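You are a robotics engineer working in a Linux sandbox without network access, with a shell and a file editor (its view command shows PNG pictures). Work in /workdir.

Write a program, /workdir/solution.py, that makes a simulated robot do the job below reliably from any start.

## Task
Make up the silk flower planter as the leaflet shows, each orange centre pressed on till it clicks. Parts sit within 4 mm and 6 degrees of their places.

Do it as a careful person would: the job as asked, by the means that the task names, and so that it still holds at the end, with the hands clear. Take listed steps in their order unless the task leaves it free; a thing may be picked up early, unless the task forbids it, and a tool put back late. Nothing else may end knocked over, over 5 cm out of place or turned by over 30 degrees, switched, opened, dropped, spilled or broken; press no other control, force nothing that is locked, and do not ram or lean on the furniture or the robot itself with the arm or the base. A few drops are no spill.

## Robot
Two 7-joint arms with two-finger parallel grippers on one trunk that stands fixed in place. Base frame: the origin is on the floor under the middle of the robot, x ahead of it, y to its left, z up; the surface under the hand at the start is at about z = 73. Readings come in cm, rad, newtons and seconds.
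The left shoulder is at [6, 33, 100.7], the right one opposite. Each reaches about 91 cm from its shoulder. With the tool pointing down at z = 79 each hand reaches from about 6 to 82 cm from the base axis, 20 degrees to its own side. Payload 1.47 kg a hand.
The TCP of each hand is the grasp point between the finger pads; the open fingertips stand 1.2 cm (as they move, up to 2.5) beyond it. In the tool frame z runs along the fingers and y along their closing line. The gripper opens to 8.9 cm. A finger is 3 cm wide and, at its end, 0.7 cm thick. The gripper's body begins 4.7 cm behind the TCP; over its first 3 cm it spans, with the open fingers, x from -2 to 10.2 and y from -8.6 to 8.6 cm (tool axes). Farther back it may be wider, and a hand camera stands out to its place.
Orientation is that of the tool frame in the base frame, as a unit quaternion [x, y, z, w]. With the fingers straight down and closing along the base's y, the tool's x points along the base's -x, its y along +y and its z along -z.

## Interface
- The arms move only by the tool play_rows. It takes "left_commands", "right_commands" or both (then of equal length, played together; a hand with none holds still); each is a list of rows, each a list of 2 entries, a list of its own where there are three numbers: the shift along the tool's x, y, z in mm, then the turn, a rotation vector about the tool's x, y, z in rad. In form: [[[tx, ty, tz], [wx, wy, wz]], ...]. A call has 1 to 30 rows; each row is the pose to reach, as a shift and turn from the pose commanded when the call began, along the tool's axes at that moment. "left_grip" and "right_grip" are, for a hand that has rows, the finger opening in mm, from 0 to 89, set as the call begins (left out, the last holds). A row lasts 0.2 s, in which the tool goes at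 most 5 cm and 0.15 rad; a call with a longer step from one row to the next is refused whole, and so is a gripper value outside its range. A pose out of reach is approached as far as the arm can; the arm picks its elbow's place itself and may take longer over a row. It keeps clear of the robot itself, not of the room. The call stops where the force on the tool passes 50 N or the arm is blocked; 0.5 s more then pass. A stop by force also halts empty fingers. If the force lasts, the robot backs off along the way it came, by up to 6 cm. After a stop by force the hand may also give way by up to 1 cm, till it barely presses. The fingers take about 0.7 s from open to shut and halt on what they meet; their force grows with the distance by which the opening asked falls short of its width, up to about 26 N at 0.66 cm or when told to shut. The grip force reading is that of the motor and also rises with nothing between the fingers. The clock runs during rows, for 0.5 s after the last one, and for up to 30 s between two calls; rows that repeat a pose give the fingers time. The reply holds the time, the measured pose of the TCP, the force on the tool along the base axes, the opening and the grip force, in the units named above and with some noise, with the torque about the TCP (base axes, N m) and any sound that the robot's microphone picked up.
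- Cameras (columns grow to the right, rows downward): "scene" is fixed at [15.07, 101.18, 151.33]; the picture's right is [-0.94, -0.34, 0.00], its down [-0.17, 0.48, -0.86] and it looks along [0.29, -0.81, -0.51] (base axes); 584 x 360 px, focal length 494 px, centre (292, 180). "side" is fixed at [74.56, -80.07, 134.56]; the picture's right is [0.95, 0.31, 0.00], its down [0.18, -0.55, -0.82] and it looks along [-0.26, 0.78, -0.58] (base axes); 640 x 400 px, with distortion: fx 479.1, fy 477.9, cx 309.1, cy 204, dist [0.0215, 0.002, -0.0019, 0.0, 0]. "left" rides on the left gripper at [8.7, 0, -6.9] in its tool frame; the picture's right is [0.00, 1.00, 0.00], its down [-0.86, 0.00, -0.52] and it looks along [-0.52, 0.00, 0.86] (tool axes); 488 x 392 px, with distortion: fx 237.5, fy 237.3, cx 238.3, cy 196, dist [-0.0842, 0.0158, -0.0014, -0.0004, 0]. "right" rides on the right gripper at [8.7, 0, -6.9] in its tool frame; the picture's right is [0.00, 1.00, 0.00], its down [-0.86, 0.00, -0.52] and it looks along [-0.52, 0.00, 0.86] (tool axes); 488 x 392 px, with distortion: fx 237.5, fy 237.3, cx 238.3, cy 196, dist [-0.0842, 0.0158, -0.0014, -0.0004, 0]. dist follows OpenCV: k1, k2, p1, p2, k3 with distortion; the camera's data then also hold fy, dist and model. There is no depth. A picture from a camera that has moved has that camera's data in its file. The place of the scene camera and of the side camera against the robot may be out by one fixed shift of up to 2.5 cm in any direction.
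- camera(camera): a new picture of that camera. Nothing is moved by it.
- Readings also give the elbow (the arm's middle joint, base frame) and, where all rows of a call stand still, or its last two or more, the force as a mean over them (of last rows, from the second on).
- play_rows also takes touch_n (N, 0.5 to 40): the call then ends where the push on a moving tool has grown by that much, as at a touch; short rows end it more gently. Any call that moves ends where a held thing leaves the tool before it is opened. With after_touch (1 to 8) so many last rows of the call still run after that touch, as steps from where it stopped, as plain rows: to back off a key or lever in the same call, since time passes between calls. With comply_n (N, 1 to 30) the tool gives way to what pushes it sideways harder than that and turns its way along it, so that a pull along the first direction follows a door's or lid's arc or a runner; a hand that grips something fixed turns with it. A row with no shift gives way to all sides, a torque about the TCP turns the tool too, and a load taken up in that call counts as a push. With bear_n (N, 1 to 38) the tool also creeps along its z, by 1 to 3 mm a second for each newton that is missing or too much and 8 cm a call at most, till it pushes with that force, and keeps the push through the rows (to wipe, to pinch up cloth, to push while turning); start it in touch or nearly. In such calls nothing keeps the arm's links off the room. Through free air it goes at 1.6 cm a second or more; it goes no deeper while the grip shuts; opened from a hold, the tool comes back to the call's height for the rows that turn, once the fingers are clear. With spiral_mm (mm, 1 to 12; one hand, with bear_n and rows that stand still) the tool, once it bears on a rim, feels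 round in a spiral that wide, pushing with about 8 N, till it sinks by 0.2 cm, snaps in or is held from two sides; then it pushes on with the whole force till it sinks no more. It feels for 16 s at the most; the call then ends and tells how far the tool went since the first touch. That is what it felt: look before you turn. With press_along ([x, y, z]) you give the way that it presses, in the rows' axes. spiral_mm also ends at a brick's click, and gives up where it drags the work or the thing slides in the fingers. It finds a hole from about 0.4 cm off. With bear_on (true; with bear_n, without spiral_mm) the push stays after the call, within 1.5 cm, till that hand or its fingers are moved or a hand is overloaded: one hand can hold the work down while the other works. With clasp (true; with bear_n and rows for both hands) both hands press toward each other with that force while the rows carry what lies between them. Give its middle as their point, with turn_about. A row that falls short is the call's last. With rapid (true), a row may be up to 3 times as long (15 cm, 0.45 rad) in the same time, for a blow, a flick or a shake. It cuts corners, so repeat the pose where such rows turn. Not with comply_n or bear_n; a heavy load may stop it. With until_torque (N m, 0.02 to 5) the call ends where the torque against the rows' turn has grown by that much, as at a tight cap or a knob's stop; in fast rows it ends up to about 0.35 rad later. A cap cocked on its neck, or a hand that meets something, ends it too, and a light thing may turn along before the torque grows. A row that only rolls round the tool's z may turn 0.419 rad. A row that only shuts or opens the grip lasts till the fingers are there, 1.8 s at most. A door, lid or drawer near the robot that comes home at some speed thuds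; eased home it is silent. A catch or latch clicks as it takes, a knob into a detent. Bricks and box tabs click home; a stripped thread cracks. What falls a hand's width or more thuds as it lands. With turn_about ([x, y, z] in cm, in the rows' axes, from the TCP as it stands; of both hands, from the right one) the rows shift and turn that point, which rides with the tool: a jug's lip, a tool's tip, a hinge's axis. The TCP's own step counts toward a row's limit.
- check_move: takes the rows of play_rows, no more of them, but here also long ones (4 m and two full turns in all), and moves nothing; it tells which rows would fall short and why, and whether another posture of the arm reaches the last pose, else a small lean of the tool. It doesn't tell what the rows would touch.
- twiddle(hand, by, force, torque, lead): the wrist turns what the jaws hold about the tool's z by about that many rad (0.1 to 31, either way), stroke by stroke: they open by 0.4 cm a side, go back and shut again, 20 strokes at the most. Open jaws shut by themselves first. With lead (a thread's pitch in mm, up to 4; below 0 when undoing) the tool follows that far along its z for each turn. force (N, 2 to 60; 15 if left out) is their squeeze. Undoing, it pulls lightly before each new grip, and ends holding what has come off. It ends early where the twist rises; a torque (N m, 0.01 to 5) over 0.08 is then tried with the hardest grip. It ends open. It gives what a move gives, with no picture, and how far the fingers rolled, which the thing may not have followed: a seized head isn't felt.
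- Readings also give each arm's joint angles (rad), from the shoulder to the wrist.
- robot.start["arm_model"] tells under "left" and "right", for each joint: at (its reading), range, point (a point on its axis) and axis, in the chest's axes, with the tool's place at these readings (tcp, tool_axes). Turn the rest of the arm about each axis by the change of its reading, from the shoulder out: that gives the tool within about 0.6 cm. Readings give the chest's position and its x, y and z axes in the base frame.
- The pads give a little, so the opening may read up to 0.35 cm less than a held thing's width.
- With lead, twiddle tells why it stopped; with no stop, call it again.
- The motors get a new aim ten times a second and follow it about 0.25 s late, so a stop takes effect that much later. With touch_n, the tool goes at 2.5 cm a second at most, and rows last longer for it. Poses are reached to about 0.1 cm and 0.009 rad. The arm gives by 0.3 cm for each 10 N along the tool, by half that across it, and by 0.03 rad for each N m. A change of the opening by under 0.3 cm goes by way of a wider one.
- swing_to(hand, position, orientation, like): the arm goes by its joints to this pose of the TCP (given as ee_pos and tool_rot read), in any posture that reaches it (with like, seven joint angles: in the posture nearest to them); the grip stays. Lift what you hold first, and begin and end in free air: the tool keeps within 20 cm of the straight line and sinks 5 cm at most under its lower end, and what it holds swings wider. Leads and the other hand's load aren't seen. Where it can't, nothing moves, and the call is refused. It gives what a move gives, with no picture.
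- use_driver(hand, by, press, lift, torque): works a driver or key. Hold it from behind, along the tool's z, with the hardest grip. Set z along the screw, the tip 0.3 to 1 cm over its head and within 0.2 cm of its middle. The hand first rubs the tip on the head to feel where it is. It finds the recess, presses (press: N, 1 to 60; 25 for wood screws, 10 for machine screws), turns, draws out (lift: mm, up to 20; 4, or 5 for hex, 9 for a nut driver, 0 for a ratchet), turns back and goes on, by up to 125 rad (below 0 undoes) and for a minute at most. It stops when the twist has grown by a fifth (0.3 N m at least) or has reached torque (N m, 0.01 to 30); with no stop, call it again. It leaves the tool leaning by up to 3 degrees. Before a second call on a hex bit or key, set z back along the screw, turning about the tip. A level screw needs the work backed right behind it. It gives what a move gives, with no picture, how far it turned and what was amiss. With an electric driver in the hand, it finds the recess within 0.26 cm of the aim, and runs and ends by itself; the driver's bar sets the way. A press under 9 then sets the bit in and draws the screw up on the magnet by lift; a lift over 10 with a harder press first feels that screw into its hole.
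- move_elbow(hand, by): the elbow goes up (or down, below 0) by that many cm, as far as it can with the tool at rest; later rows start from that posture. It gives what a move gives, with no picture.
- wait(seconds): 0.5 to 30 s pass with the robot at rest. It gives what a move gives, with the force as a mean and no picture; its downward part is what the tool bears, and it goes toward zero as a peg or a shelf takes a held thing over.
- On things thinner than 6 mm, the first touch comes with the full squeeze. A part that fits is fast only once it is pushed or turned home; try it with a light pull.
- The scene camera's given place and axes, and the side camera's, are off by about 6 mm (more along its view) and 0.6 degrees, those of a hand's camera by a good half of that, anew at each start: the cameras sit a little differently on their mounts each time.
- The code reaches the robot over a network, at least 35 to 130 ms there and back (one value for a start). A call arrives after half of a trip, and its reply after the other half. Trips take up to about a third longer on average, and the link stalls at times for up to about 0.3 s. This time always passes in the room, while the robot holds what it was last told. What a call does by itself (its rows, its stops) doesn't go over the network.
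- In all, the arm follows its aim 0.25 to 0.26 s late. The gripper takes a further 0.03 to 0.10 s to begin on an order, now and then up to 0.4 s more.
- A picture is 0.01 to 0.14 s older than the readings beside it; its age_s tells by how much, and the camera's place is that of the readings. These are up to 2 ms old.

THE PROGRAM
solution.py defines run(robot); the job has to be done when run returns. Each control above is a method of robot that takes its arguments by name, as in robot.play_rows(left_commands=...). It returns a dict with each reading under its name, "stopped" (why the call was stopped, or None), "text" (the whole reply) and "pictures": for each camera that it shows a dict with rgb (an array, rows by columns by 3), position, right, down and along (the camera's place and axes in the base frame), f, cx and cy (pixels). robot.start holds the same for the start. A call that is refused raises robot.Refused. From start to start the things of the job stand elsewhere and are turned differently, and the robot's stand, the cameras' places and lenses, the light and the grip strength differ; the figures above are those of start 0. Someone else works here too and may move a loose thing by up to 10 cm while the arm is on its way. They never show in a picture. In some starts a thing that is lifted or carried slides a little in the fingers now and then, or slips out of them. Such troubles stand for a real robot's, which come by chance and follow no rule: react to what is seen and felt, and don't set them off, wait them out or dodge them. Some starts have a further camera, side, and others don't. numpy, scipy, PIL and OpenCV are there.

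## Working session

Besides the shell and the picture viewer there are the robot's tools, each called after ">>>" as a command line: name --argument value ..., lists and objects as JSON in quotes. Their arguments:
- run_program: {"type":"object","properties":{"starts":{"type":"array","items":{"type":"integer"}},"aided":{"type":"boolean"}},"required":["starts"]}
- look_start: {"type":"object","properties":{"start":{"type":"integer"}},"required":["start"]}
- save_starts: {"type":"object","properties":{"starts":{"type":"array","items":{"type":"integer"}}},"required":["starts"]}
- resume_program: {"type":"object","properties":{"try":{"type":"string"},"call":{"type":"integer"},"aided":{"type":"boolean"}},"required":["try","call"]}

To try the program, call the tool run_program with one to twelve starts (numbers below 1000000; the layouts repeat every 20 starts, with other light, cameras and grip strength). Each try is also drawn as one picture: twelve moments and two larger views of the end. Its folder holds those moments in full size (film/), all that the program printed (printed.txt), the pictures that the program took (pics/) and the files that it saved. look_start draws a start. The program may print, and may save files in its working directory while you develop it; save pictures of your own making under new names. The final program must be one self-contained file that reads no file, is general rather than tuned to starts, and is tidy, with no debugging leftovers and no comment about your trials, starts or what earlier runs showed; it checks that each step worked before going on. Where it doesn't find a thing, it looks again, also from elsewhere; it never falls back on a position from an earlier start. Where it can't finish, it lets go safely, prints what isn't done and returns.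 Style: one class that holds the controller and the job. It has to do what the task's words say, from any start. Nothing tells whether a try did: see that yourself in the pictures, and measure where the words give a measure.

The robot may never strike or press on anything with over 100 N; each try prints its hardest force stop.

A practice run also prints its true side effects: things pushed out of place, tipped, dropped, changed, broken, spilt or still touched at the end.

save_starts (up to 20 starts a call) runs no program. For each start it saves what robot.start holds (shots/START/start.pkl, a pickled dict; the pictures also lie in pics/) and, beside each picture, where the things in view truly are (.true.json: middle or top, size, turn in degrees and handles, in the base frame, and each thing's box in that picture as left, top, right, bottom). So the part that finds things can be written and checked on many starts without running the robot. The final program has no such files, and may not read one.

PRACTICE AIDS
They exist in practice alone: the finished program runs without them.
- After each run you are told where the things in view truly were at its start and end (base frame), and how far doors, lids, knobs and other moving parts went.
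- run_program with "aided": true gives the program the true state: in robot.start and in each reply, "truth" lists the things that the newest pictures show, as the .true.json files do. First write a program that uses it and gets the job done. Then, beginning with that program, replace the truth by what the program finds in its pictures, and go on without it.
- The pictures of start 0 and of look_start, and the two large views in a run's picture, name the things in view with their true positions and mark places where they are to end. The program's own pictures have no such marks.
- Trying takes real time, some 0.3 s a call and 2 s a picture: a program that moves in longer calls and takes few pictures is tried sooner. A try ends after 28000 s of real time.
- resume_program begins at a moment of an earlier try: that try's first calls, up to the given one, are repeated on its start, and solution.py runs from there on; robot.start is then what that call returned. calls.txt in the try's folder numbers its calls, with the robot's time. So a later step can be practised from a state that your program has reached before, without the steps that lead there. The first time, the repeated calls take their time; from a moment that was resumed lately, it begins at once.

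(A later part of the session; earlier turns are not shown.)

```bash
cd /workdir && cat src/a_head.py src/b_move.py
```

```text
"""Makes up the silk flower planter: bow pick, stems, leaf pairs, calyxes, petal cups and centres.

Lengths are in cm and angles in degrees. A hand's pose is [x, y, z, yaw, pitch, roll]: at yaw 0
its camera is on the robot's side, and the pitch leans the fingers away from the camera. A part's
place is the middle of its foot, and its heights count from there.
"""
from collections import Counter
from itertools import product
from types import SimpleNamespace as Record

import cv2
import numpy as np
from scipy import ndimage
from scipy.optimize import least_squares, minimize
from scipy.spatial.transform import Rotation

UP = np.array([0.0, 0.0, 1.0])
SIDE = {"left": 1, "right": -1}
SHOULDER = {hand: np.array([6.0, 33.0 * side, 100.7]) for hand, side in SIDE.items()}
REST = {hand: np.array([34.0, 54.0 * side, 104.0, 55.0 * side, 0.0, 0.0]) for hand, side in SIDE.items()}
REST_JOINTS = (-0.64, -0.43, 0.0, 2.25, 0.0, 1.3, -2.83)  # the elbow up, and the last joint ready for a whole turn
NEAREST, REACH = 21.0, 64.0
CAMERA = np.array([8.7, 0.0, -6.9])
CAMERA_LEAN = 31.1
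FULL_OPENING = 8.9
GRIP_SHIFT = 0.09  # the shut fingers meet this far along the tool's y
PITCHES = (0, 8, -8, 16, -16, 24, -24, 31, -31)
FALLEN_PITCHES = (0, 7, -7, 15, -15, 25, -25, 35, -35, -45, -56)
RELEASE_PITCHES = (-67, 46)  # the ends of the range in which the hand can stand a part on the table

TABLE_Z = 73.0
MAP_ORIGIN = np.array([8.0, -66.0])
MAP_CELL = 0.25
MAP_SHAPE = (381, 529)
MARGINS = (0.25, 0.75, 1.25, 2.0)
SLIM_MARGINS = (0.0, 0.25, 0.5, 1.0)

# Middle hue, half its range and least saturation, in log chroma against the table's colour.
COLOURS = {
    "orange": (67, 9, 0.48), "yellow": (88, 12, 0.3), "green": (148, 42, 0.25),
    "purple": (280, 22, 0.45), "pink": (320, 21, 0.3), "red": (346, 22, 0.4),
}

# The planter's x runs from its front to its back, and its y to the left as seen from the front.
PLANTER_TOP = 4.7
HOLES = {"pink": (0.8, 8.8), "yellow": (0.8, 0.0), "purple": (0.8, -8.8), "bow": (-2.6, -4.4)}
FLOWERS = ("pink", "yellow", "purple")
STEM_TOP, STEM_SHOULDER = 14.5, 11.1
RACK_FLOOR, RACK_TOP, RACK_PITCH = 0.5, 2.45, 3.8
LEAFLET_SLOPE = 2.0


def revolved(*profile):
    """Corner points of a convex round body with this (radius, height) profile."""
    turn = np.linspace(0, 2 * np.pi, 24, endpoint=False)
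    return np.vstack([np.c_[r * np.cos(turn), r * np.sin(turn), np.full(24, z)] for r, z in profile])


def block(half_x, half_y, bottom, top):
    return np.array([(x, y, z) for x in (-half_x, half_x) for y in (-half_y, half_y) for z in (bottom, top)])


def wings(*corners):
    """Two convex pieces along x, made by mirroring these corners in x and y."""
    half = np.array([(x, side * y, z) for x, y, z in corners for side in (1, -1)])
    return [half, half * [-1, 1, 1]]


# In the leaflet's order. shape: the convex pieces that show in the part's colour; bulk: the room
# it takes; level: a height at which it is broad; width: what the fingers read on it; gap: how much
# wider they open; hold: the height that they grip, and low: that of their ends; seat: its foot's
# height over the table when in place, and drop: from how far above that it is let go.
KINDS = {
    "bow": Record(
        shape=[block(0.45, 0.71, 4.7, 5.47)] + wings((0.4, 0.5, 5.1), (0.4, 0.5, 5.35), (3.43, 0.81, 4.67), (3.43, 0.81, 5.76)),
        bulk=block(3.8, 0.85, 0, 5.7), level=5.2, width=1.6, gap=1.8, hold=5.15, low=4.2, seat=1.5, drop=0.0),
    "stem": Record(
        shape=[revolved((0.45, 0), (0.43, 9.55)), revolved((0.75, 5.1), (0.75, 5.5)), revolved((0.23, 9.5), (0.23, 13))],
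        bulk=revolved((0.55, 0), (0.55, 13)), level=8.0, width=0.85, gap=1.5, hold=8.8, low=7.7, seat=1.5, drop=0.0),
    "leaf": Record(
        shape=[revolved((0.84, 0), (0.84, 1.23))] + wings((0.8, 0.4, 0.15), (1.8, 1.22, 0.69), (3.0, 1.12, 1.12), (4.15, 0.1, 1.1)),
        bulk=np.vstack(wings((3.0, 1.2, 0), (3.0, 1.2, 1.4), (4.2, 0.2, 1.4))),
        level=0.8, width=1.8, gap=1.5, hold=0.9, low=0.15, seat=7.1, drop=0.35),
    "calyx": Record(
        shape=[revolved((1.0, 0), (1.45, 0.58), (1.48, 0.84))],
        bulk=revolved((1.65, 0), (1.65, 1.1)), level=0.7, width=3.25, gap=1.4, hold=0.8, low=0.15, seat=11.1, drop=0.0),
    "large": Record(
        shape=[revolved((1.21, 0), (2.44, 0.7), (2.73, 1.48), (2.75, 1.83))],
        bulk=revolved((2.9, 0), (2.9, 2.1)), level=1.4, width=5.65, gap=1.3, hold=1.5, low=0.3, seat=12.1, drop=0.0),
    "small": Record(
        shape=[revolved((1.2, 0), (1.59, 0.6), (1.87, 1.46), (1.89, 1.86))],
        bulk=revolved((2.05, 0), (2.05, 2.1)), level=1.4, width=4.05, gap=1.3, hold=1.6, low=0.9, seat=12.9, drop=0.5),
    "centre": Record(
        shape=[revolved((0.68, 0), (0.71, 1.97), (0.4, 2.47))],
        bulk=revolved((0.8, 0), (0.8, 2.6)), level=1.3, width=1.6, gap=1.6, hold=2.0, low=1.38, seat=13.8, drop=0.0),
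}
BOW_STICK = revolved((0.43, 0), (0.43, 4.7))
LENGTHS = {"bow": 7.0, "leaf": 8.3}
LYING_TILTS = {"bow": 85, "stem": 87, "leaf": 72, "calyx": 70, "large": 70, "small": 70, "centre": 90}
LOWER_HOLDS = {"stem": (7.2, 3.5)}
PICKS = ("bow", "stem")
SLIP_ONS = ("leaf", "calyx", "large", "small", "centre")
# The top of a hub: its height, and the radii between which the edge of its bore shows.
HUBS = {"leaf": (1.36, 0.3, 0.64), "calyx": (0.94, 0.1, 0.6), "large": (0.72, 0.1, 0.6), "small": (0.75, 0.1, 0.6)}
# The edge of a wing that a finger can push on: its height and its distance from the long axis.
WING_EDGES = {"bow": (5.7, 0.77), "leaf": (1.05, 1.15)}
WANTED = ([("bow", "red", 1), ("stem", "green", 3), ("leaf", "green", 3), ("calyx", "green", 3), ("centre", "orange", 3)]
          + [(kind, colour, 1) for kind in ("large", "small") for colour in FLOWERS])


def heading(yaw):
    """Level unit vector at this yaw."""
    angle = np.radians(yaw)
    return np.array([np.cos(angle), np.sin(angle), 0.0])


def spin(yaw):
    """Rotation about the vertical."""
    return np.column_stack([heading(yaw), heading(yaw + 90), UP])


def bearing(vector):
    return np.degrees(np.arctan2(vector[..., 1], vector[..., 0]))


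def wrapped(angle, period=360):
    return (angle + period / 2) % period - period / 2


def ramp(value, width):
    """Rises from 0 to 1 over this width round zero."""
    return np.clip(value / width + 0.5, 0, 1)


def tool_axes(angles):
    """The tool's axes for a [yaw, pitch, roll], or for a list of them."""
    return Rotation.from_euler("ZYX", np.multiply(angles, [1, -1, 1]), degrees=True).as_matrix() * [-1, 1, -1]


def tool_angles(axes):
    """The [yaw, pitch, roll] for the tool's axes, or for a list of them."""
    return Rotation.from_matrix(axes * [-1, 1, -1]).as_euler("ZYX", degrees=True) * [1, -1, 1]


def upright_pitch(axis):
    """The hand's pitch at which this axis, given in the tool's frame, points up."""
    return np.degrees(np.arctan2(-axis[..., 0], -axis[..., 2]))


def fingertip(opening):
    """How far the fingers' ends stand beyond the TCP."""
    return np.sqrt(5.5 ** 2 - (opening / 2 - 0.9) ** 2) - 2.974


def gripper_points(opening):
    """Points on the gripper's surface in the tool's frame, and which of them lie on the fingers."""
    def along(*corners):
        return [a + (b - a) * t for a, b in zip(np.array(corners), np.array(corners[1:]))
                for t in np.linspace(0, 1, int(np.linalg.norm(b - a) / 0.8) + 2)]

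    def both_sides(outline, half_width):
        return [(x, side * (opening / 2 + y), fingertip(opening) + z)
                for y, z in outline for side in (1, -1) for x in np.linspace(-half_width, half_width, 5)]

    fingers = both_sides(along((0, -3), (0, 0), (0.75, 0), (0.75, -1.3), (1.5, -1.4), (1.5, -3.0)), 1.5)
    rest = both_sides(along((1.5, -3.0), (2.4, -3.5), (5.0, -6.0), (5.0, -8.0)), 1.6)
    rest += [(x, y, z) for x, z in along((-3.75, -8), (-2.2, -3.8), (2.2, -3.8), (3.75, -8)) for y in np.linspace(-5.2, 5.2, 11)]
    rest += [(x, y, z) for x, z in along((4, -11), (7.4, -6.2), (10.9, -6.2), (10.9, -9.7)) for y in (-1.4, 0, 1.4)]
    rest += [(x, y, z) for x, z in along((-3.8, -7.7), (-5.8, -7.7), (-5.8, -12)) for y in (-2.4, -0.8, 0.8, 2.4)]
    rest += list(revolved((5.2, -11), (5.0, -16), (5.0, -21), (6.0, -26)))
    return np.array(fingers + rest), np.arange(len(fingers) + len(rest)) < len(fingers)


def cells(points):
    """Map indices of points in space."""
    index = np.rint((points[..., :2] - MAP_ORIGIN) / MAP_CELL).astype(int)
    return np.clip(index[..., 0], 0, MAP_SHAPE[0] - 1), np.clip(index[..., 1], 0, MAP_SHAPE[1] - 1)


def raised(pose, height):
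    return pose + np.r_[0, 0, height, 0, 0, 0]


class PlanterMaker:
    """Drives the arms, reads the hand cameras and does the job."""

    def __init__(self, robot):
        self.robot = robot
        self.reading = robot.start
        self.mounts = {hand: np.zeros(6) for hand in SIDE}
        self.offsets = {hand: np.zeros(3) for hand in SIDE}
        self.wood = {}
        self.table = TABLE_Z
        self.planter = self.rack = self.clutter = self.bare = None
        self.stains = {}
        self.parts = []
        self.shunned = {hand: [] for hand in SIDE}
        self.held = None
        self.heard = ""
        self.hand = "right"
        self.aim, self.pose = {}, {}
        for hand in SIDE:
            self.aim[hand] = at, axes = self.tool(hand)
            self.pose[hand] = np.r_[at, tool_angles(axes)]

    # ---------------------------------------------------------------- moving

    def tool(self, hand):
        """The measured place and axes of a hand's TCP."""
        return (np.array(self.reading[hand + "_ee_pos"]) - self.offsets[hand],
                Rotation.from_quat(self.reading[hand + "_tool_rot"]).as_matrix())

    def opening(self):
        return self.reading[self.hand + "_grip_width"]

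    def rows(self, poses):
        """The poses as shifts and turns from the commanded pose; the turn grows on past a half turn."""
        at, axes = self.aim[self.hand]
        rows, last = [], np.zeros(3)
        for pose in poses:
            turn = Rotation.from_matrix(axes.T @ tool_axes(pose[3:])).as_rotvec()
            other = turn * (1 - 2 * np.pi / max(np.linalg.norm(turn), 1e-6))
            last = other if np.linalg.norm(other - last) < np.linalg.norm(turn - last) else turn
            rows.append([(10 * (pose[:3] - at) @ axes).tolist(), last.tolist()])
        return rows

    def play(self, poses, opening=None, touch=None):
        """Takes the working hand through the poses, one a row. Returns False if it was stopped."""
        hand = self.hand
        while len(poses):
            count = 30 if np.ptp(np.vstack([self.pose[hand], poses[:30]])[:, 3:], axis=0).sum() < 160 else 20
            chunk, poses = poses[:count], poses[count:]
            order = {hand + "_commands": self.rows(chunk)}
            if opening is not None:
                order[hand + "_grip"] = 10 * float(opening)
            if touch:
                order["touch_n"] = touch
            self.reading = self.robot.play_rows(**order)
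            self.heard += str(self.reading.get("heard") or "")
            at, axes = self.tool(hand)
            if self.reading["stopped"] or not poses.size and np.linalg.norm(at - chunk[-1][:3]) > 1.0:
                pose = self.nearest_on(np.vstack([self.pose[hand], chunk]), at, axes)
                on_course = np.linalg.norm(pose[:3] - at) < 0.4
                self.pose[hand] = pose if on_course else np.r_[at, pose[3:]]
                self.aim[hand] = (pose[:3], tool_axes(pose[3:])) if on_course else (at, axes)
                return False
            self.pose[hand] = chunk[-1]
            self.aim[hand] = chunk[-1][:3], tool_axes(chunk[-1][3:])
        if not touch:
            self.trim_aim()
        return True

    def trim_aim(self):
        """Takes up some of the drift between the pose thought to be commanded and the readings."""
        (at, axes), (aim_at, aim_axes) = self.tool(self.hand), self.aim[self.hand]
        turn = Rotation.from_matrix(axes @ aim_axes.T).as_rotvec()
        self.aim[self.hand] = aim_at + 0.65 * (at - aim_at), Rotation.from_rotvec(0.3 * turn).as_matrix() @ aim_axes

    @staticmethod
    def nearest_on(course, at, axes):
        """The pose on a course of poses that is nearest to this place and these axes."""
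        poses = np.vstack([np.linspace(a, b, 25) for a, b in zip(course, course[1:])])
        turned = np.linalg.norm(tool_axes(poses[:, 3:]) - axes, axis=(1, 2))
        return poses[np.argmin(np.linalg.norm(poses[:, :3] - at, axis=1) + 3 * turned)]

    def steps(self, corners, stride):
        """Rows from the hand's pose through these corners, easing off at the end."""
        poses = [self.pose[self.hand]]
        for corner in corners:
            change = corner - poses[-1]
            count = np.ceil(max(np.linalg.norm(change[:3]) / stride, np.linalg.norm(change[3:]) / 7.5) - 1e-6)
            poses += list(np.linspace(poses[-1], corner, int(count) + 1)[1:])
        if len(poses) > 1 and stride > 0.5:
            poses.insert(-1, 0.25 * poses[-2] + 0.75 * poses[-1])
        return np.array(poses[1:] + poses[-1:])

    def slide(self, pose, stride=1.5, opening=None, touch=None):
        """Goes straight to a pose near by. Returns False if the hand was stopped."""
        return self.play(self.steps([pose], stride), opening, touch)

    def settle(self, pose):
        """Homes in on a pose in free air."""
        for _ in range(4):
            error = (self.tool(self.hand)[0] - pose[:3]) * [1, 1, 0.4]
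            if np.linalg.norm(error) < 0.08 and np.allclose(self.pose[self.hand], pose):
                return
            self.slide(pose, 0.4)

    def set_fingers(self, opening):
        return self.play(np.array([self.pose[self.hand]] * 3), opening)

    def feasible(self, poses, then):
        """Asks the robot whether the working hand can go through these poses and then through some more."""
        rows = self.rows(np.vstack([poses[::-(len(poses) // 24 + 1)][::-1], *then]))
        try:
            return f"{self.hand} hand would fall short" not in self.robot.check_move(**{self.hand + "_commands": rows})
        except self.robot.Refused:
            log('  CHECK REFUSED')  #D
            return True

    def try_travel(self, goal, opening=None, then=()):
        """Goes to a pose through free air, over the obstacles once they are known. Returns False if it has no way."""
        corners = [goal] if self.clutter is None else self.route(goal, opening)
        poses = self.steps(corners, 3.0 if self.held else 4.0)
        if not corners or not self.feasible(poses, then):
            log('  NO WAY', self.hand, self.pose[self.hand].round(), goal.round(), len(corners))  #D
            self.shunned[self.hand].append(goal)
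            return False
        poses = sabotage(self, poses)  #D
        if not self.play(poses, opening):
            self.set_fingers(None)
            self.check_hold()
            self.shunned[self.hand].append(goal)
            raise RuntimeError(f"the {self.hand} arm was stopped on its way")
        self.check_hold()
        return True

    def travel(self, goal, opening=None, then=()):
        if not self.try_travel(goal, opening, then):
            raise RuntimeError(f"the {self.hand} arm has no way to {goal[:3].round()}")

    def swivelled(self):
        """Whether the working arm's elbow has wandered so far round that its joints may reach their ends."""
        return abs(self.reading[self.hand + "_joint angles"][2]) > 0.9

    def swing_home(self):
        """Lifts the working hand and swings the arm by its joints into its posture of rest, if need be from higher up."""
        hand = self.hand
        at, axes = REST[hand][:3], tool_axes(REST[hand][3:])
        for height in (102, 105, 108, 111):
            if self.pose[hand][2] < height:
                self.slide(raised(self.pose[hand], height - self.pose[hand][2]), 3.0)
            try:
                self.reading = self.robot.swing_to(hand=hand, position=(at + self.offsets[hand]).tolist(), like=list(REST_JOINTS),
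                                                   orientation=Rotation.from_matrix(axes).as_quat().tolist())
            except self.robot.Refused:
                log('  SWING REFUSED')  #D
                continue
            at, axes = self.tool(hand) if self.reading["stopped"] else (at, axes)
            self.pose[hand], self.aim[hand] = np.r_[at, tool_angles(axes)], (at, axes)
            return
        raise RuntimeError(f"the {hand} arm has no way to its rest")

    def park(self):
        """Takes the working hand to rest, if need be by way of a pose nearer to its shoulder."""
        hand, pose = self.hand, self.pose[self.hand]
        if not self.try_travel(REST[hand], FULL_OPENING):
            outward = heading(bearing(pose[:3] - SHOULDER[hand]))
            self.try_travel(np.r_[(SHOULDER[hand] + 42 * outward)[:2], 104, pose[3], 0, 0])
            self.swing_home()
        elif self.swivelled():
            self.swing_home()

    def use(self, hand):
        """Makes this the working hand, in a good posture and with the other at rest out of its way."""
        if hand != self.hand or self.swivelled():
            self.park()
        self.hand = hand

    @staticmethod
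    def stretch(hand, poses):
        """Distance from the shoulder to the wrist joint at each pose."""
        fingers = tool_axes(poses[..., 3:])[..., 2]
        span = SHOULDER[hand] - poses[..., :3] + 24.7 * fingers
        along = np.sum(span * fingers, axis=-1)
        return np.hypot(along, np.sqrt(np.sum(span * span, axis=-1) - along ** 2) - 7.6)

    @staticmethod
    def wound(hand, poses):
        """The poses with their yaws put into the one turn that the arm's last joint has."""
        outward = bearing(poses[:, :2] - SHOULDER[hand][:2])
        poses = poses.copy()
        poses[:, 3] = outward + SIDE[hand] * ((SIDE[hand] * (poses[:, 3] - outward)) % 360)
        return poses

    def within_reach(self, hand, poses):
        """Which poses suit the arm's length and last joint, keep off the arm at rest and have not failed before."""
        stretch = self.stretch(hand, poses)
        outward = poses[:, :2] - SHOULDER[hand][:2]
        forearm = np.c_[outward, -0.9 * np.linalg.norm(outward, axis=1)]
        twist = bearing(np.einsum("ni,nij->nj", forearm, tool_axes(poses[:, 3:])))
        able = (stretch < REACH) & (stretch > NEAREST) & (abs(twist) < 165)
        for shunned in self.shunned[hand]:
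            able &= np.linalg.norm((poses - shunned) * [1, 1, 0, 0.15, 0.15, 0.15], axis=1) > 2.5
        return able & (SIDE[hand] * poses[:, 1] > -np.interp(poses[:, 0], [30, 50], [16, 30]))
```

```bash
cd /workdir && cat src/e_plan.py src/f_find.py
```

```text
    # ---------------------------------------------------------------- planning

    def bulks(self, without=()):
        """The room that the planter, the rack and the parts take, as sets of corner points."""
        bulks = [self.planter.at + block(4.2, 12.5, 0, 4.8) @ spin(self.planter.yaw).T]
        bulks += [] if self.rack is None else [self.rack]
        return bulks + [part.at + KINDS[part.kind].bulk @ part.axes.T for part in self.others()
                        if all(part is not skipped for skipped in without)]

    def flowers(self):
        """The room that the finished flowers take."""
        return [np.r_[self.hole(name)[:2], self.table] + revolved((3.0, 0), (3.0, 16.3)) for name in FLOWERS]

    def footprints(self, bulks):
        """Height map of these bulks."""
        heights = np.zeros(MAP_SHAPE, np.float32)
        for bulk in sorted(bulks, key=lambda points: points[:, 2].max()):
            corners = np.rint(16 * (bulk[:, 1::-1] - MAP_ORIGIN[::-1]) / MAP_CELL).astype(np.int32)
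            cv2.fillConvexPoly(heights, cv2.convexHull(corners), bulk[:, 2].max() - self.table, shift=4)
        return heights

    @staticmethod
    def widened(heights, margin):
        size = 2 * round(margin / MAP_CELL) + 1
        return cv2.dilate(heights, cv2.getStructuringElement(cv2.MORPH_ELLIPSE, (size, size)))

    def terrain(self, without=(), extra=(), margins=MARGINS):
        """Height maps of all that stands on the table, grown by each of the margins."""
        heights = np.maximum(self.clutter, self.footprints(self.bulks(without) + list(extra)))
        return [self.table + self.widened(heights + (heights > 0) * np.float32(margin / 2 - 0.1), margin) for margin in margins]

    def surroundings(self, part):
        """The terrain for taking a part: without it or a flower that it has fallen on to, and as a last resort with slim margins."""
        under = [other for other in self.others(part)
                 if other.hole and other.at[2] < part.at[2] and np.linalg.norm((other.at - part.at)[:2]) < 1.5]
        return self.terrain([part] + under, margins=SLIM_MARGINS if part.hemmed > 1 else MARGINS)

    @staticmethod
    def shortfall(terrain, poses, opening, room, load=None):
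        """How far each pose would have to rise for the gripper and its load to keep this much room."""
        points, fingers = gripper_points(opening)
        if load is not None:
            points, fingers = np.vstack([points, load]), np.r_[fingers, np.ones(len(load), bool)]
        world = poses[:, None, :3] + points @ tool_axes(poses[:, 3:]).transpose(0, 2, 1)
        index = cells(world)
        return np.max(np.where(fingers, terrain[room][index], terrain[room + 1][index] + 0.3) - world[..., 2], axis=1)

    def best_pose(self, hand, poses, terrain, openings, lift, costs=0.0, load=None):
        """The roomiest and easiest of the poses, as (cost, pose); the hand must also reach lift above it."""
        poses = self.wound(hand, np.asarray(poses, float))
        costs = costs + abs(poses[:, 3] - 20 * SIDE[hand]) / 150
        able = self.within_reach(hand, poses) & self.within_reach(hand, raised(poses, lift))
        poses, costs = poses[able], costs[able]
        if not len(poses):
            return np.inf, None
        costs += 0.6 * np.maximum(self.stretch(hand, raised(poses, lift)) - REACH + 2, 0)
        for room, penalty in enumerate((np.inf, 2.5, 1.0)):
            tight = np.max([self.shortfall(terrain, poses, opening, room, load) for opening in openings], axis=0) > 0
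            costs[tight] += penalty
        return costs.min(), poses[costs.argmin()]

    @staticmethod
    def grips(kind):
        """The ways to hold an upright part: by either hand at many pitches, and a long part also by its ends.

        A leaf pair can also be taken gently by its nearer wing, even askew, but only to bring it into the open.
        Each grip tells where the foot lies in the tool's frame, the part's yaw against the hand's, and how far
        the fingers shut: no farther than the squeeze needs, so that they meet nothing else if the part is gone.
        """
        form = KINDS[kind]
        flat = form.hold - form.low < 1.0
        holds = [Record(pitch=pitch, turn=0, width=form.width, opening=form.width + form.gap, wing=0.0,
                        aside=np.clip(pitch / 25, -0.8, 0.8) * flat, cost=abs(pitch) / (8 if flat else 14)) for pitch in PITCHES]
        if kind in LENGTHS:
            holds += [Record(**{**vars(hold), "turn": 90, "width": LENGTHS[kind], "cost": hold.cost + 3,
                                "opening": min(LENGTHS[kind] + 1.4, FULL_OPENING)}) for hold in holds]
        if kind == "leaf":
            holds = [hold for hold in holds if hold.turn or abs(hold.pitch) != 8]
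            for hold in holds:
                if hold.pitch and not hold.turn:
                    hold.aside, hold.cost = 0.35 * np.sign(hold.pitch), hold.cost + 2
            holds += [Record(pitch=pitch * end, turn=turn, width=2.4, opening=3.4 + abs(turn) / 50, wing=2.7 * end,
                             aside=0.8 * end, cost=8 + abs(turn) / 12)
                      for pitch, end, turn in product((31, 38, 45, 54), (1, -1), (0, 12, -12, 25, -25, 38, -38))]
        for hold in holds:
            hold.shut = hold.width - 0.25 if hold.wing else max(hold.width - 1.1, 0.0)
            cos, sin = np.cos(np.radians(hold.pitch)), np.sin(np.radians(hold.pitch))
            depth = (form.hold - form.low - (1.5 - abs(hold.aside)) * abs(sin)) / cos
            hold.foot = (np.array([hold.aside, GRIP_SHIFT, fingertip(hold.width) - depth])
                         + (hold.wing * heading(hold.turn) - form.hold * UP) @ tool_axes([0, hold.pitch, 0]))
        return [Record(**vars(hold), hand=hand, drop=form.drop) for hold in holds for hand in SIDE]

    @staticmethod
    def poses_for(grip, at, yaw=None):
        """The poses that put a gripped part's foot at this place, the part lying along the yaw if one is given."""
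        yaws = np.arange(0, 360, 10) if yaw is None else yaw - grip.turn + np.array([0, 180])
        angles = np.array([(turn, grip.pitch, 0) for turn in yaws], float)
        return np.c_[at - tool_axes(angles) @ grip.foot, angles]

    def fallen_grasps(self, part, grip):
        """Poses for taking a part that lies anyhow, and their costs: the least if it can then be turned upright."""
        form = KINDS[part.kind]
        axis = part.axes[:, 2]
        edgewise = part.kind == "leaf" and not grip.turn and abs(part.axes[2, 1]) > 0.7
        tips_down = part.kind == "leaf" and bool(grip.turn) and axis[2] < -0.5
        closing = part.axes[:, 0 if grip.turn else 2 if edgewise else 1] if part.kind in LENGTHS else None
        turn, pitch, aside, depth, hold = np.array(list(product(
            range(0, 360, 15), FALLEN_PITCHES, (-1.25, -0.6, 0, 0.6, 1.25), (0.2, 0.45, 0.8),
            (form.hold, *LOWER_HOLDS.get(part.kind, ()))))).T
        angles = np.c_[turn + (bearing(axis) if closing is None else bearing(closing) + 90), pitch, 0 * turn]
        axes = tool_axes(angles)
        askew = abs(axes[:, :, 1] @ axis) if closing is None else np.linalg.norm(np.cross(axes[:, :, 1], closing), axis=1)

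        def overhang(lean):
            sin, cos = np.sin(np.radians(lean)), np.cos(np.radians(lean))
            return 1.5 * abs(sin) - aside * sin + depth * cos

        upright = upright_pitch(axis @ axes)
        release = np.clip(upright, *((-67, 67) if part.kind in PICKS else RELEASE_PITCHES))
        tilt = abs(upright - release)
        fall = np.maximum(overhang(release) - np.where(tilt > 45, grip.width / 2, form.hold), 0)
        in_vain = (tilt > (92 if part.kind in HUBS else 0)) | edgewise
        costs = (8 * askew + 9 * in_vain + tilt / 20 + 1.5 * fall + abs(aside) - 3 * (depth - 0.8) + form.hold - hold
                 + (abs(release) + abs(pitch)) / 40 + 3 * (part.kind == "leaf") * bool(grip.turn))
        floor = np.vstack(self.pieces(part, whole=True))[:, 2].min()
        heart = np.maximum(part.at + np.outer(hold, axis), [-np.inf, -np.inf, floor + 0.5])
        pads = np.c_[aside, np.full_like(aside, GRIP_SHIFT), fingertip(grip.width) - depth]
        able = (askew < 0.45) & (heart[:, 2] - overhang(pitch) > floor + 0.12) & (not tips_down)
        return np.c_[heart - np.einsum("nij,nj->ni", axes, pads), angles][able], costs[able]

    def grasp(self, part, grip, terrain):
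        """The best pose for taking a part with this grip, as (cost, pose). A hemmed-in part is also tried as if fallen."""
        choices = []
        if self.standing(part):
            choices.append((self.poses_for(grip, part.at, bearing(part.axes[:, 0]) if part.kind in LENGTHS else None), grip.cost))
        if not grip.pitch and (part.hemmed or not choices):
            poses, costs = self.fallen_grasps(part, grip)
            choices.append((poses, costs + 10 * len(choices)))
        return min((self.best_pose(grip.hand, poses, terrain, (grip.width, grip.opening), 3.5, costs) for poses, costs in choices),
                   key=lambda way: way[0], default=(np.inf, None))

    def easiest_grip(self, part, terrain):
        """The best way to take a part, as (cost, grip)."""
        return min(((self.grasp(part, grip, terrain)[0] + 0.3 * (grip.hand != self.hand), grip) for grip in self.grips(part.kind)),
                   key=lambda way: way[0])

    def setting(self, kind, grip, hole, terrain):
        """The best pose in which a part that is held so is let go at this hole, as (cost, pose)."""
        form = KINDS[kind]
        at = np.r_[self.hole(hole)[:2], self.table + form.seat + grip.drop]
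        poses = self.poses_for(grip, at, self.planter.yaw + 90 if kind in LENGTHS else None)
        lift = self.hover(kind) - at[2]
        return self.best_pose(grip.hand, poses, terrain, (grip.width, min(grip.width + 0.8, FULL_OPENING)), lift)

    def entry(self, kind):
        """Height at which a part's foot meets the hole or the stem that takes it."""
        return self.table + (PLANTER_TOP if kind in PICKS else STEM_TOP)

    def hover(self, kind):
        """Height of a part's foot from which the camera sees the hole or the flower under it."""
        return self.entry(kind) + (3.5 if kind in PICKS else 2.5)

    def built(self, hole):
        return [part for part in self.parts if part.hole == hole]

    def loose(self, *kinds):
        return [part for part in self.others() if part.kind in kinds and not part.hole]

    # A plan names a part, a grip and the holes that the part may go to; with none, it is only set down elsewhere.

    def plan_room(self, part):
        """A plan to move away the nearest loose part of those that keep the fingers from this one."""
        near = [other for other in self.loose(*SLIP_ONS) if other is not part and other.moves < 3
                and np.linalg.norm(other.at - part.at) < 14]
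        if near and np.isfinite(self.easiest_grip(part, self.terrain([part] + near))[0]):
            for other in sorted(near, key=lambda other: np.linalg.norm(other.at - part.at)):
                cost, grip = self.easiest_grip(other, self.surroundings(other))
                if np.isfinite(cost):
                    return Record(part=other, grip=grip, holes=[])
        return None

    def plan_rescue(self, kind, holes):
        """A plan for a fallen or hemmed-in part: a pick goes straight to its hole, and any other is stood in the open first."""
        for part in self.loose(kind, *SLIP_ONS):
            if part.hemmed or not self.standing(part):
                cost, grip = self.easiest_grip(part, self.surroundings(part))
                plan = Record(part=part, grip=grip, holes=holes * (part.kind in PICKS)) if np.isfinite(cost) else self.plan_room(part)
                if plan:
                    return plan
        return None

    def plan_clearing(self):
        """A plan to bring forward a part that the flowers would shut in."""
        for part in self.loose(*SLIP_ONS):
            later = self.terrain([part] + self.loose("stem"), self.flowers())
            if part.moves < 3 and all(self.grasp(part, grip, later)[0] > grip.cost + 3.5 for grip in self.grips(part.kind)):
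                cost, grip = self.easiest_grip(part, self.surroundings(part))
                if cost < self.easiest_grip(part, later)[0] - 1:
                    return Record(part=part, grip=grip, holes=[])
        return None

    def plan_next(self, kind, holes):
        """A plan for the hardest hole, with the part and the grip that suit it best."""
        grips = self.grips(kind)
        loose = self.loose(kind)
        taking = []
        for part in loose:
            terrain = self.surroundings(part)
            taking.append([self.grasp(part, grip, terrain)[0] + 0.3 * (grip.hand != self.hand) for grip in grips])
        plans = []
        for hole in holes:
            terrain = self.terrain(self.built(hole))
            giving = [np.inf if grip.wing else self.setting(kind, grip, hole, terrain)[0] for grip in grips]
            detour = min(give + grip.cost for give, grip in zip(giving, grips)) + (20 if kind == "stem" else 6)
            options = [Record(cost=take + min(give, detour), part=part, grip=grip, holes=[hole] * int(give <= detour))
                       for part, costs in zip(loose, taking) if part.colour == hole or part.colour not in FLOWERS
                       for grip, take, give in zip(grips, costs, giving)]
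            plans += sorted((plan for plan in options if np.isfinite(plan.cost)), key=lambda plan: plan.cost)[:1]
        if plans:
            return max(plans, key=lambda plan: (len(plan.holes), plan.cost))
        for part in loose:
            plan = self.plan_room(part)
            if plan:
                return plan
        self.shunned = {hand: [] for hand in SIDE}
        loose[0].hemmed += 1
        return self.lose(loose[0], "could not be taken to its place")

    def route(self, goal, opening=None):
        """Corners of a way to the goal: up, over the obstacles as low as is safe, and down. None if out of reach."""
        hand, start = self.hand, self.pose[self.hand]
        terrain = [np.maximum(heights, self.table + 2.0) for heights in self.terrain()]
        load = self.load() if self.held else None
        openings = {self.opening(), opening or self.opening()}
        ways = []
        for pulls in ((0, 0), (0, 8), (8, 0), (8, 8), (16, 16), (26, 26), (-8, -8), (-16, -16)):
            bends = [pose + np.r_[pull * heading(bearing(SHOULDER[hand] - pose[:3])), 0, 0, 0] for pose, pull in zip((start, goal), pulls)]
            way = [start]
            for corner in bends + [goal]:
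                count = np.ceil(np.linalg.norm((corner - way[-1]) * [1, 1, 0, 0.2, 0.2, 0.2]) / 1.0)
                way += list(np.linspace(way[-1], corner, int(count) + 1)[1:])
            way = np.array(way + [goal] * (len(way) == 1))
            need = way[:, 2] + np.max([self.shortfall(terrain, way, min(size, FULL_OPENING), 2, load) for size in openings], axis=0)
            need = ndimage.maximum_filter1d(need, 3) + 0.6
            need[[0, -1]] = np.maximum(need[[0, -1]], [start[2], goal[2]])
            way[:, 2] = self.arch(need)
            stretch = self.stretch(hand, way)
            strain = 20 * max(stretch.max() - REACH - 0.5, 0) + 3 * max(NEAREST - stretch.min(), 0)
            ways.append((strain + way[:, 2].max() + 0.25 * np.abs(pulls).sum(), way))
        way = min(ways, key=lambda entry: entry[0])[1]
        if self.stretch(hand, way).max() > REACH + 0.8:
            return []
        bent = np.linalg.norm(np.diff(way, 2, axis=0), axis=1) > 1e-4
        return [way[0], *way[1:-1][bent], way[-1], goal]

    @staticmethod
    def arch(heights):
        """The lowest concave line that keeps above these heights."""
        index = np.arange(len(heights))
        corners = [0]
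        while corners[-1] < index[-1]:
            last = corners[-1]
            corners.append(last + 1 + np.argmax((heights[last + 1:] - heights[last]) / (index[last + 1:] - last) + 1e-9 * index[last + 1:]))
        return np.interp(index, corners, heights[corners])

    @staticmethod
    def hidden(point, eye, terrain):
        """For how long a stretch the line of sight to a point runs through other things."""
        line = np.linspace(point, eye, 50)[1:]
        return np.mean(terrain[1][cells(line)] > line[:, 2] + 0.3) * np.linalg.norm(eye - point)

    def vantage(self, point, yaw, lean, distance, terrain, opening=FULL_OPENING, pitch=0):
        """A pose from which the working hand's camera sees the point, looking about along this yaw and lean."""
        poses, costs = [], []
        for turn, slant, extra in product((0, 15, -15, 30, -30, 50, -50, 75, -75, 110, -110, 180), (4, 16, 28, 40, 52), (0, 5, 12)):
            ray = np.sin(np.radians(slant)) * heading(yaw + turn) - np.cos(np.radians(slant)) * UP
            cost = min(self.hidden(point, point - distance * ray, terrain), 6) + abs(turn) / 30 + abs(slant - lean) / 25 + extra / 4
            for tilt in (slant - 28, slant - 18, slant - 8):
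                angles = (yaw + turn, tilt, 0)
                poses.append(np.r_[point - (distance + extra) * ray - tool_axes(angles) @ CAMERA, angles])
                costs.append(cost + abs(tilt - pitch) / 40)
        return self.best_pose(self.hand, poses, terrain, (opening,), 1.0, np.array(costs))[1]

    # ---------------------------------------------------------------- lost parts

    def look(self, point, yaw, lean, distance, terrain, opening=FULL_OPENING, pitch=0):
        """A list with one picture of the point, or an empty one if the arm gets to no place for it."""
        for _ in range(3):
            pose = self.vantage(point, yaw, lean, distance, terrain, opening or self.opening(), pitch)
            if pose is not None and self.try_travel(pose, opening):
                return [self.photograph()]
        return []

    def use_nearer(self, point):
        """Changes hands if the point lies well on the other's side."""
        self.use("left" if point[1] > 10 else "right" if point[1] < -10 else self.hand)

    def blobs(self, part, views):
        """Clouds of points at which the views show the part's colour and nothing known accounts for it."""
        for view in views:
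            known = self.outline(Record(view=view, low=0, zoom=1, seen=view.open), self.lookalikes(part))
            view.masks["stray"] = self.mask(view, part.colour) * (1 - cv2.dilate(known, np.ones((7, 7), np.uint8)))
        heights = np.arange(0.4, 17, 0.5)
        score = np.stack([self.votes(views, "stray", height) - self.votes(views, "table", height) for height in heights], -1)
        score[self.stains[part.colour] | (self.clutter > 8)] = 0
        labels, _ = ndimage.label(score > 1.5, np.ones((3, 3, 3)))
        blobs = []
        for label, box in enumerate(ndimage.find_objects(labels), 1):
            values = score[box] * (labels[box] == label)
            index = np.argwhere(values > 0.7 * values.max()) + [side.start for side in box]
            if len(index) > 7:
                points = np.c_[index[:, :2] * MAP_CELL + MAP_ORIGIN, self.table + heights[index[:, 2]]]
                blobs.append((values.max() ** 2 * min(len(index), 60), points))
        return [points for _, points in sorted(blobs, key=lambda blob: -blob[0])]

    def resting_ways(self, part, blob):
        """Copies of the part where the blob is, in all the ways that it could have come to rest there."""
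        form = KINDS[part.kind]
        middle = blob.mean(0)
        longest = np.linalg.eigh(np.cov(blob.T))[1][:, 2]
        along, slope = bearing(longest), np.degrees(np.arcsin(longest[2]))
        tilts = (LYING_TILTS[part.kind], -LYING_TILTS[part.kind])
        turns = [(along, 0, 0), (along, 0, 180)]
        if part.kind == "stem":
            turns += [(along + 90, 0, tilt - lean) for tilt in tilts for lean in (0, slope)]
        elif part.kind in LENGTHS:
            turns += [(along, 0, tilt) for tilt in tilts] + [(along, -slope, tilt) for tilt in range(0, 360, 45) if abs(slope) > 10]
        else:
            turns += product(range(0, 180, 45), [0], tilts)
        heart = UP * (5.2 if part.kind == "stem" else 0.85 * form.level if part.kind in HUBS else form.level)
        over_planter = np.all(abs((middle - self.planter.at) @ spin(self.planter.yaw)) < [4.5, 12.8, 20])
        ways = []
        for axes in Rotation.from_euler("ZYX", turns, degrees=True).as_matrix():
            lowest = (np.vstack(form.shape + [np.zeros((1, 3))]) @ axes.T)[:, 2].min()
            at = middle - axes @ heart
            levels = [self.table + PLANTER_TOP * over_planter - lowest]
            if abs(at[2] - levels[0]) > 1.0:
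                levels.append(max(at[2], self.table - lowest))
            for level in levels:
                ways.append(Record(**{**vars(part), "at": np.r_[at[:2], level], "axes": axes, "hole": None}))
        for hole in HOLES:
            if np.linalg.norm((middle - self.hole(hole))[:2]) < 1.5:
                at = np.r_[self.hole(hole)[:2], self.table + form.seat]
                ways.append(Record(**{**vars(part), "at": at, "axes": spin(along), "hole": hole}))
        return ways

    def fit_freely(self, part, way, views, tilting):
        """Fits a way of resting to the views: its place and yaw, or its height and tilt as well."""
        form = KINDS[part.kind]
        heart = way.at + form.level * way.axes[:, 2]
        body = np.vstack(form.shape + [np.zeros((1, 3))])

        def pose(values):
            x, y, yaw, z, *tilt = np.r_[values, np.zeros(3)][:6]
            axes = Rotation.from_rotvec(0.35 * np.r_[tilt, 0]).as_matrix() @ spin(20 * yaw) @ way.axes
            at = heart + [x, y, z] - form.level * axes[:, 2]
            return at + UP * max(self.table - (at + body @ axes.T)[:, 2].min(), 0), axes

        best, overlaps = self.fit(part, views, lambda values: self.pieces(way, *pose(values), whole=True),
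                                  [0.5] * (6 if tilting else 3), 2.0)
        at, axes = pose(best)
        lowest = (at + body @ axes.T)[:, 2].min() - self.table
        afloat = not way.hole and min(lowest, abs(lowest - PLANTER_TOP)) > 0.6
        return Record(**{**vars(way), "at": at, "axes": axes, "overlap": overlaps.mean() - 0.06 * afloat})

    def recognise(self, part, blob, views):
        """Works out from close views how the part lies where the blob is. Returns a copy of it lying so."""
        blob = min(self.blobs(part, views) + [blob + 3 * UP], key=lambda near: np.linalg.norm(near.mean(0) - blob.mean(0)))
        ways = sorted((self.fit_freely(part, way, views, False) for way in self.resting_ways(part, blob)),
                      key=lambda way: -way.overlap)
        tilted = max((self.fit_freely(part, way, views, True) for way in ways[:3]), key=lambda way: way.overlap)
        tilted = self.fit_freely(part, tilted, views, True)
        tilted.hole = None
        uprightness = np.cos(np.radians([0, LYING_TILTS[part.kind], 180]))
        steady = next(way for way in ways if np.isclose(way.axes[2, 2], uprightness).any())
        steady = self.fit_freely(part, steady, views, False) if not steady.hole else steady
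        log('  WAYS', [(round(float(np.degrees(np.arccos(np.clip(w.axes[2, 2], -1, 1))))), round(float(w.at[2] - self.table), 1), w.hole, round(float(w.overlap), 2)) for w in ways[:3] + [steady, tilted]])  #D
        return steady if steady.overlap > tilted.overlap - 0.04 else tilted

    def locate(self, part):
        """Looks for a lost part in ever wider circles, and notes where and how it lies."""
        views, tried, best = [], [], Record(overlap=0)
        for reach, yaws in ((0, (20, 90, 170)), (14, (0, 90, 180, 270)), (30, range(30, 360, 60))):
            terrain = self.terrain()
            for yaw in yaws:
                point = np.clip(part.at + reach * heading(yaw), [32, -48, self.table + 2], [78, 48, self.table + 2])
                self.use_nearer(point)
                views += self.look(point, yaw * SIDE[self.hand], 24, 30, terrain)
            for blob in self.blobs(part, views)[:3]:
                spot = blob.mean(0)
                if best.overlap > 0.66 or any(np.linalg.norm(spot - other) < 1.5 for other in tried):
                    continue
                tried.append(spot)
                self.use_nearer(spot)
                close = [view for yaw in (10, 100, 190) for view in
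                         self.look(spot, yaw * SIDE[self.hand], 38, 22 if part.kind in PICKS else 17, self.terrain())]
                log('  BLOB', part.kind, spot.round(1), len(blob), len(close))  #D
                dump('examine', job=self, part=part, blob=blob, n=len(close))  #D
                if len(close) > 1:
                    found = self.recognise(part, blob, close)
                    best = max(best, found, key=lambda way: way.overlap)
                    self.clutter = np.minimum(self.clutter, self.skyline(close))
            if best.overlap > 0.5:
                suits = best.hole in self.open_holes(part.kind) and part.colour in (best.hole, "green", "red")
                part.at, part.axes, part.hole, part.lost = best.at, best.axes, best.hole if suits else None, False
                log('  FOUND', part.kind, part.at.round(1), 'tilt', round(np.degrees(np.arccos(np.clip(part.axes[2, 2], -1, 1)))), part.hole, round(best.overlap, 2), 'TRUE', nearest(self, part))  #D
                return
        raise RuntimeError(f"the {part.colour} {part.kind} was not found")
```

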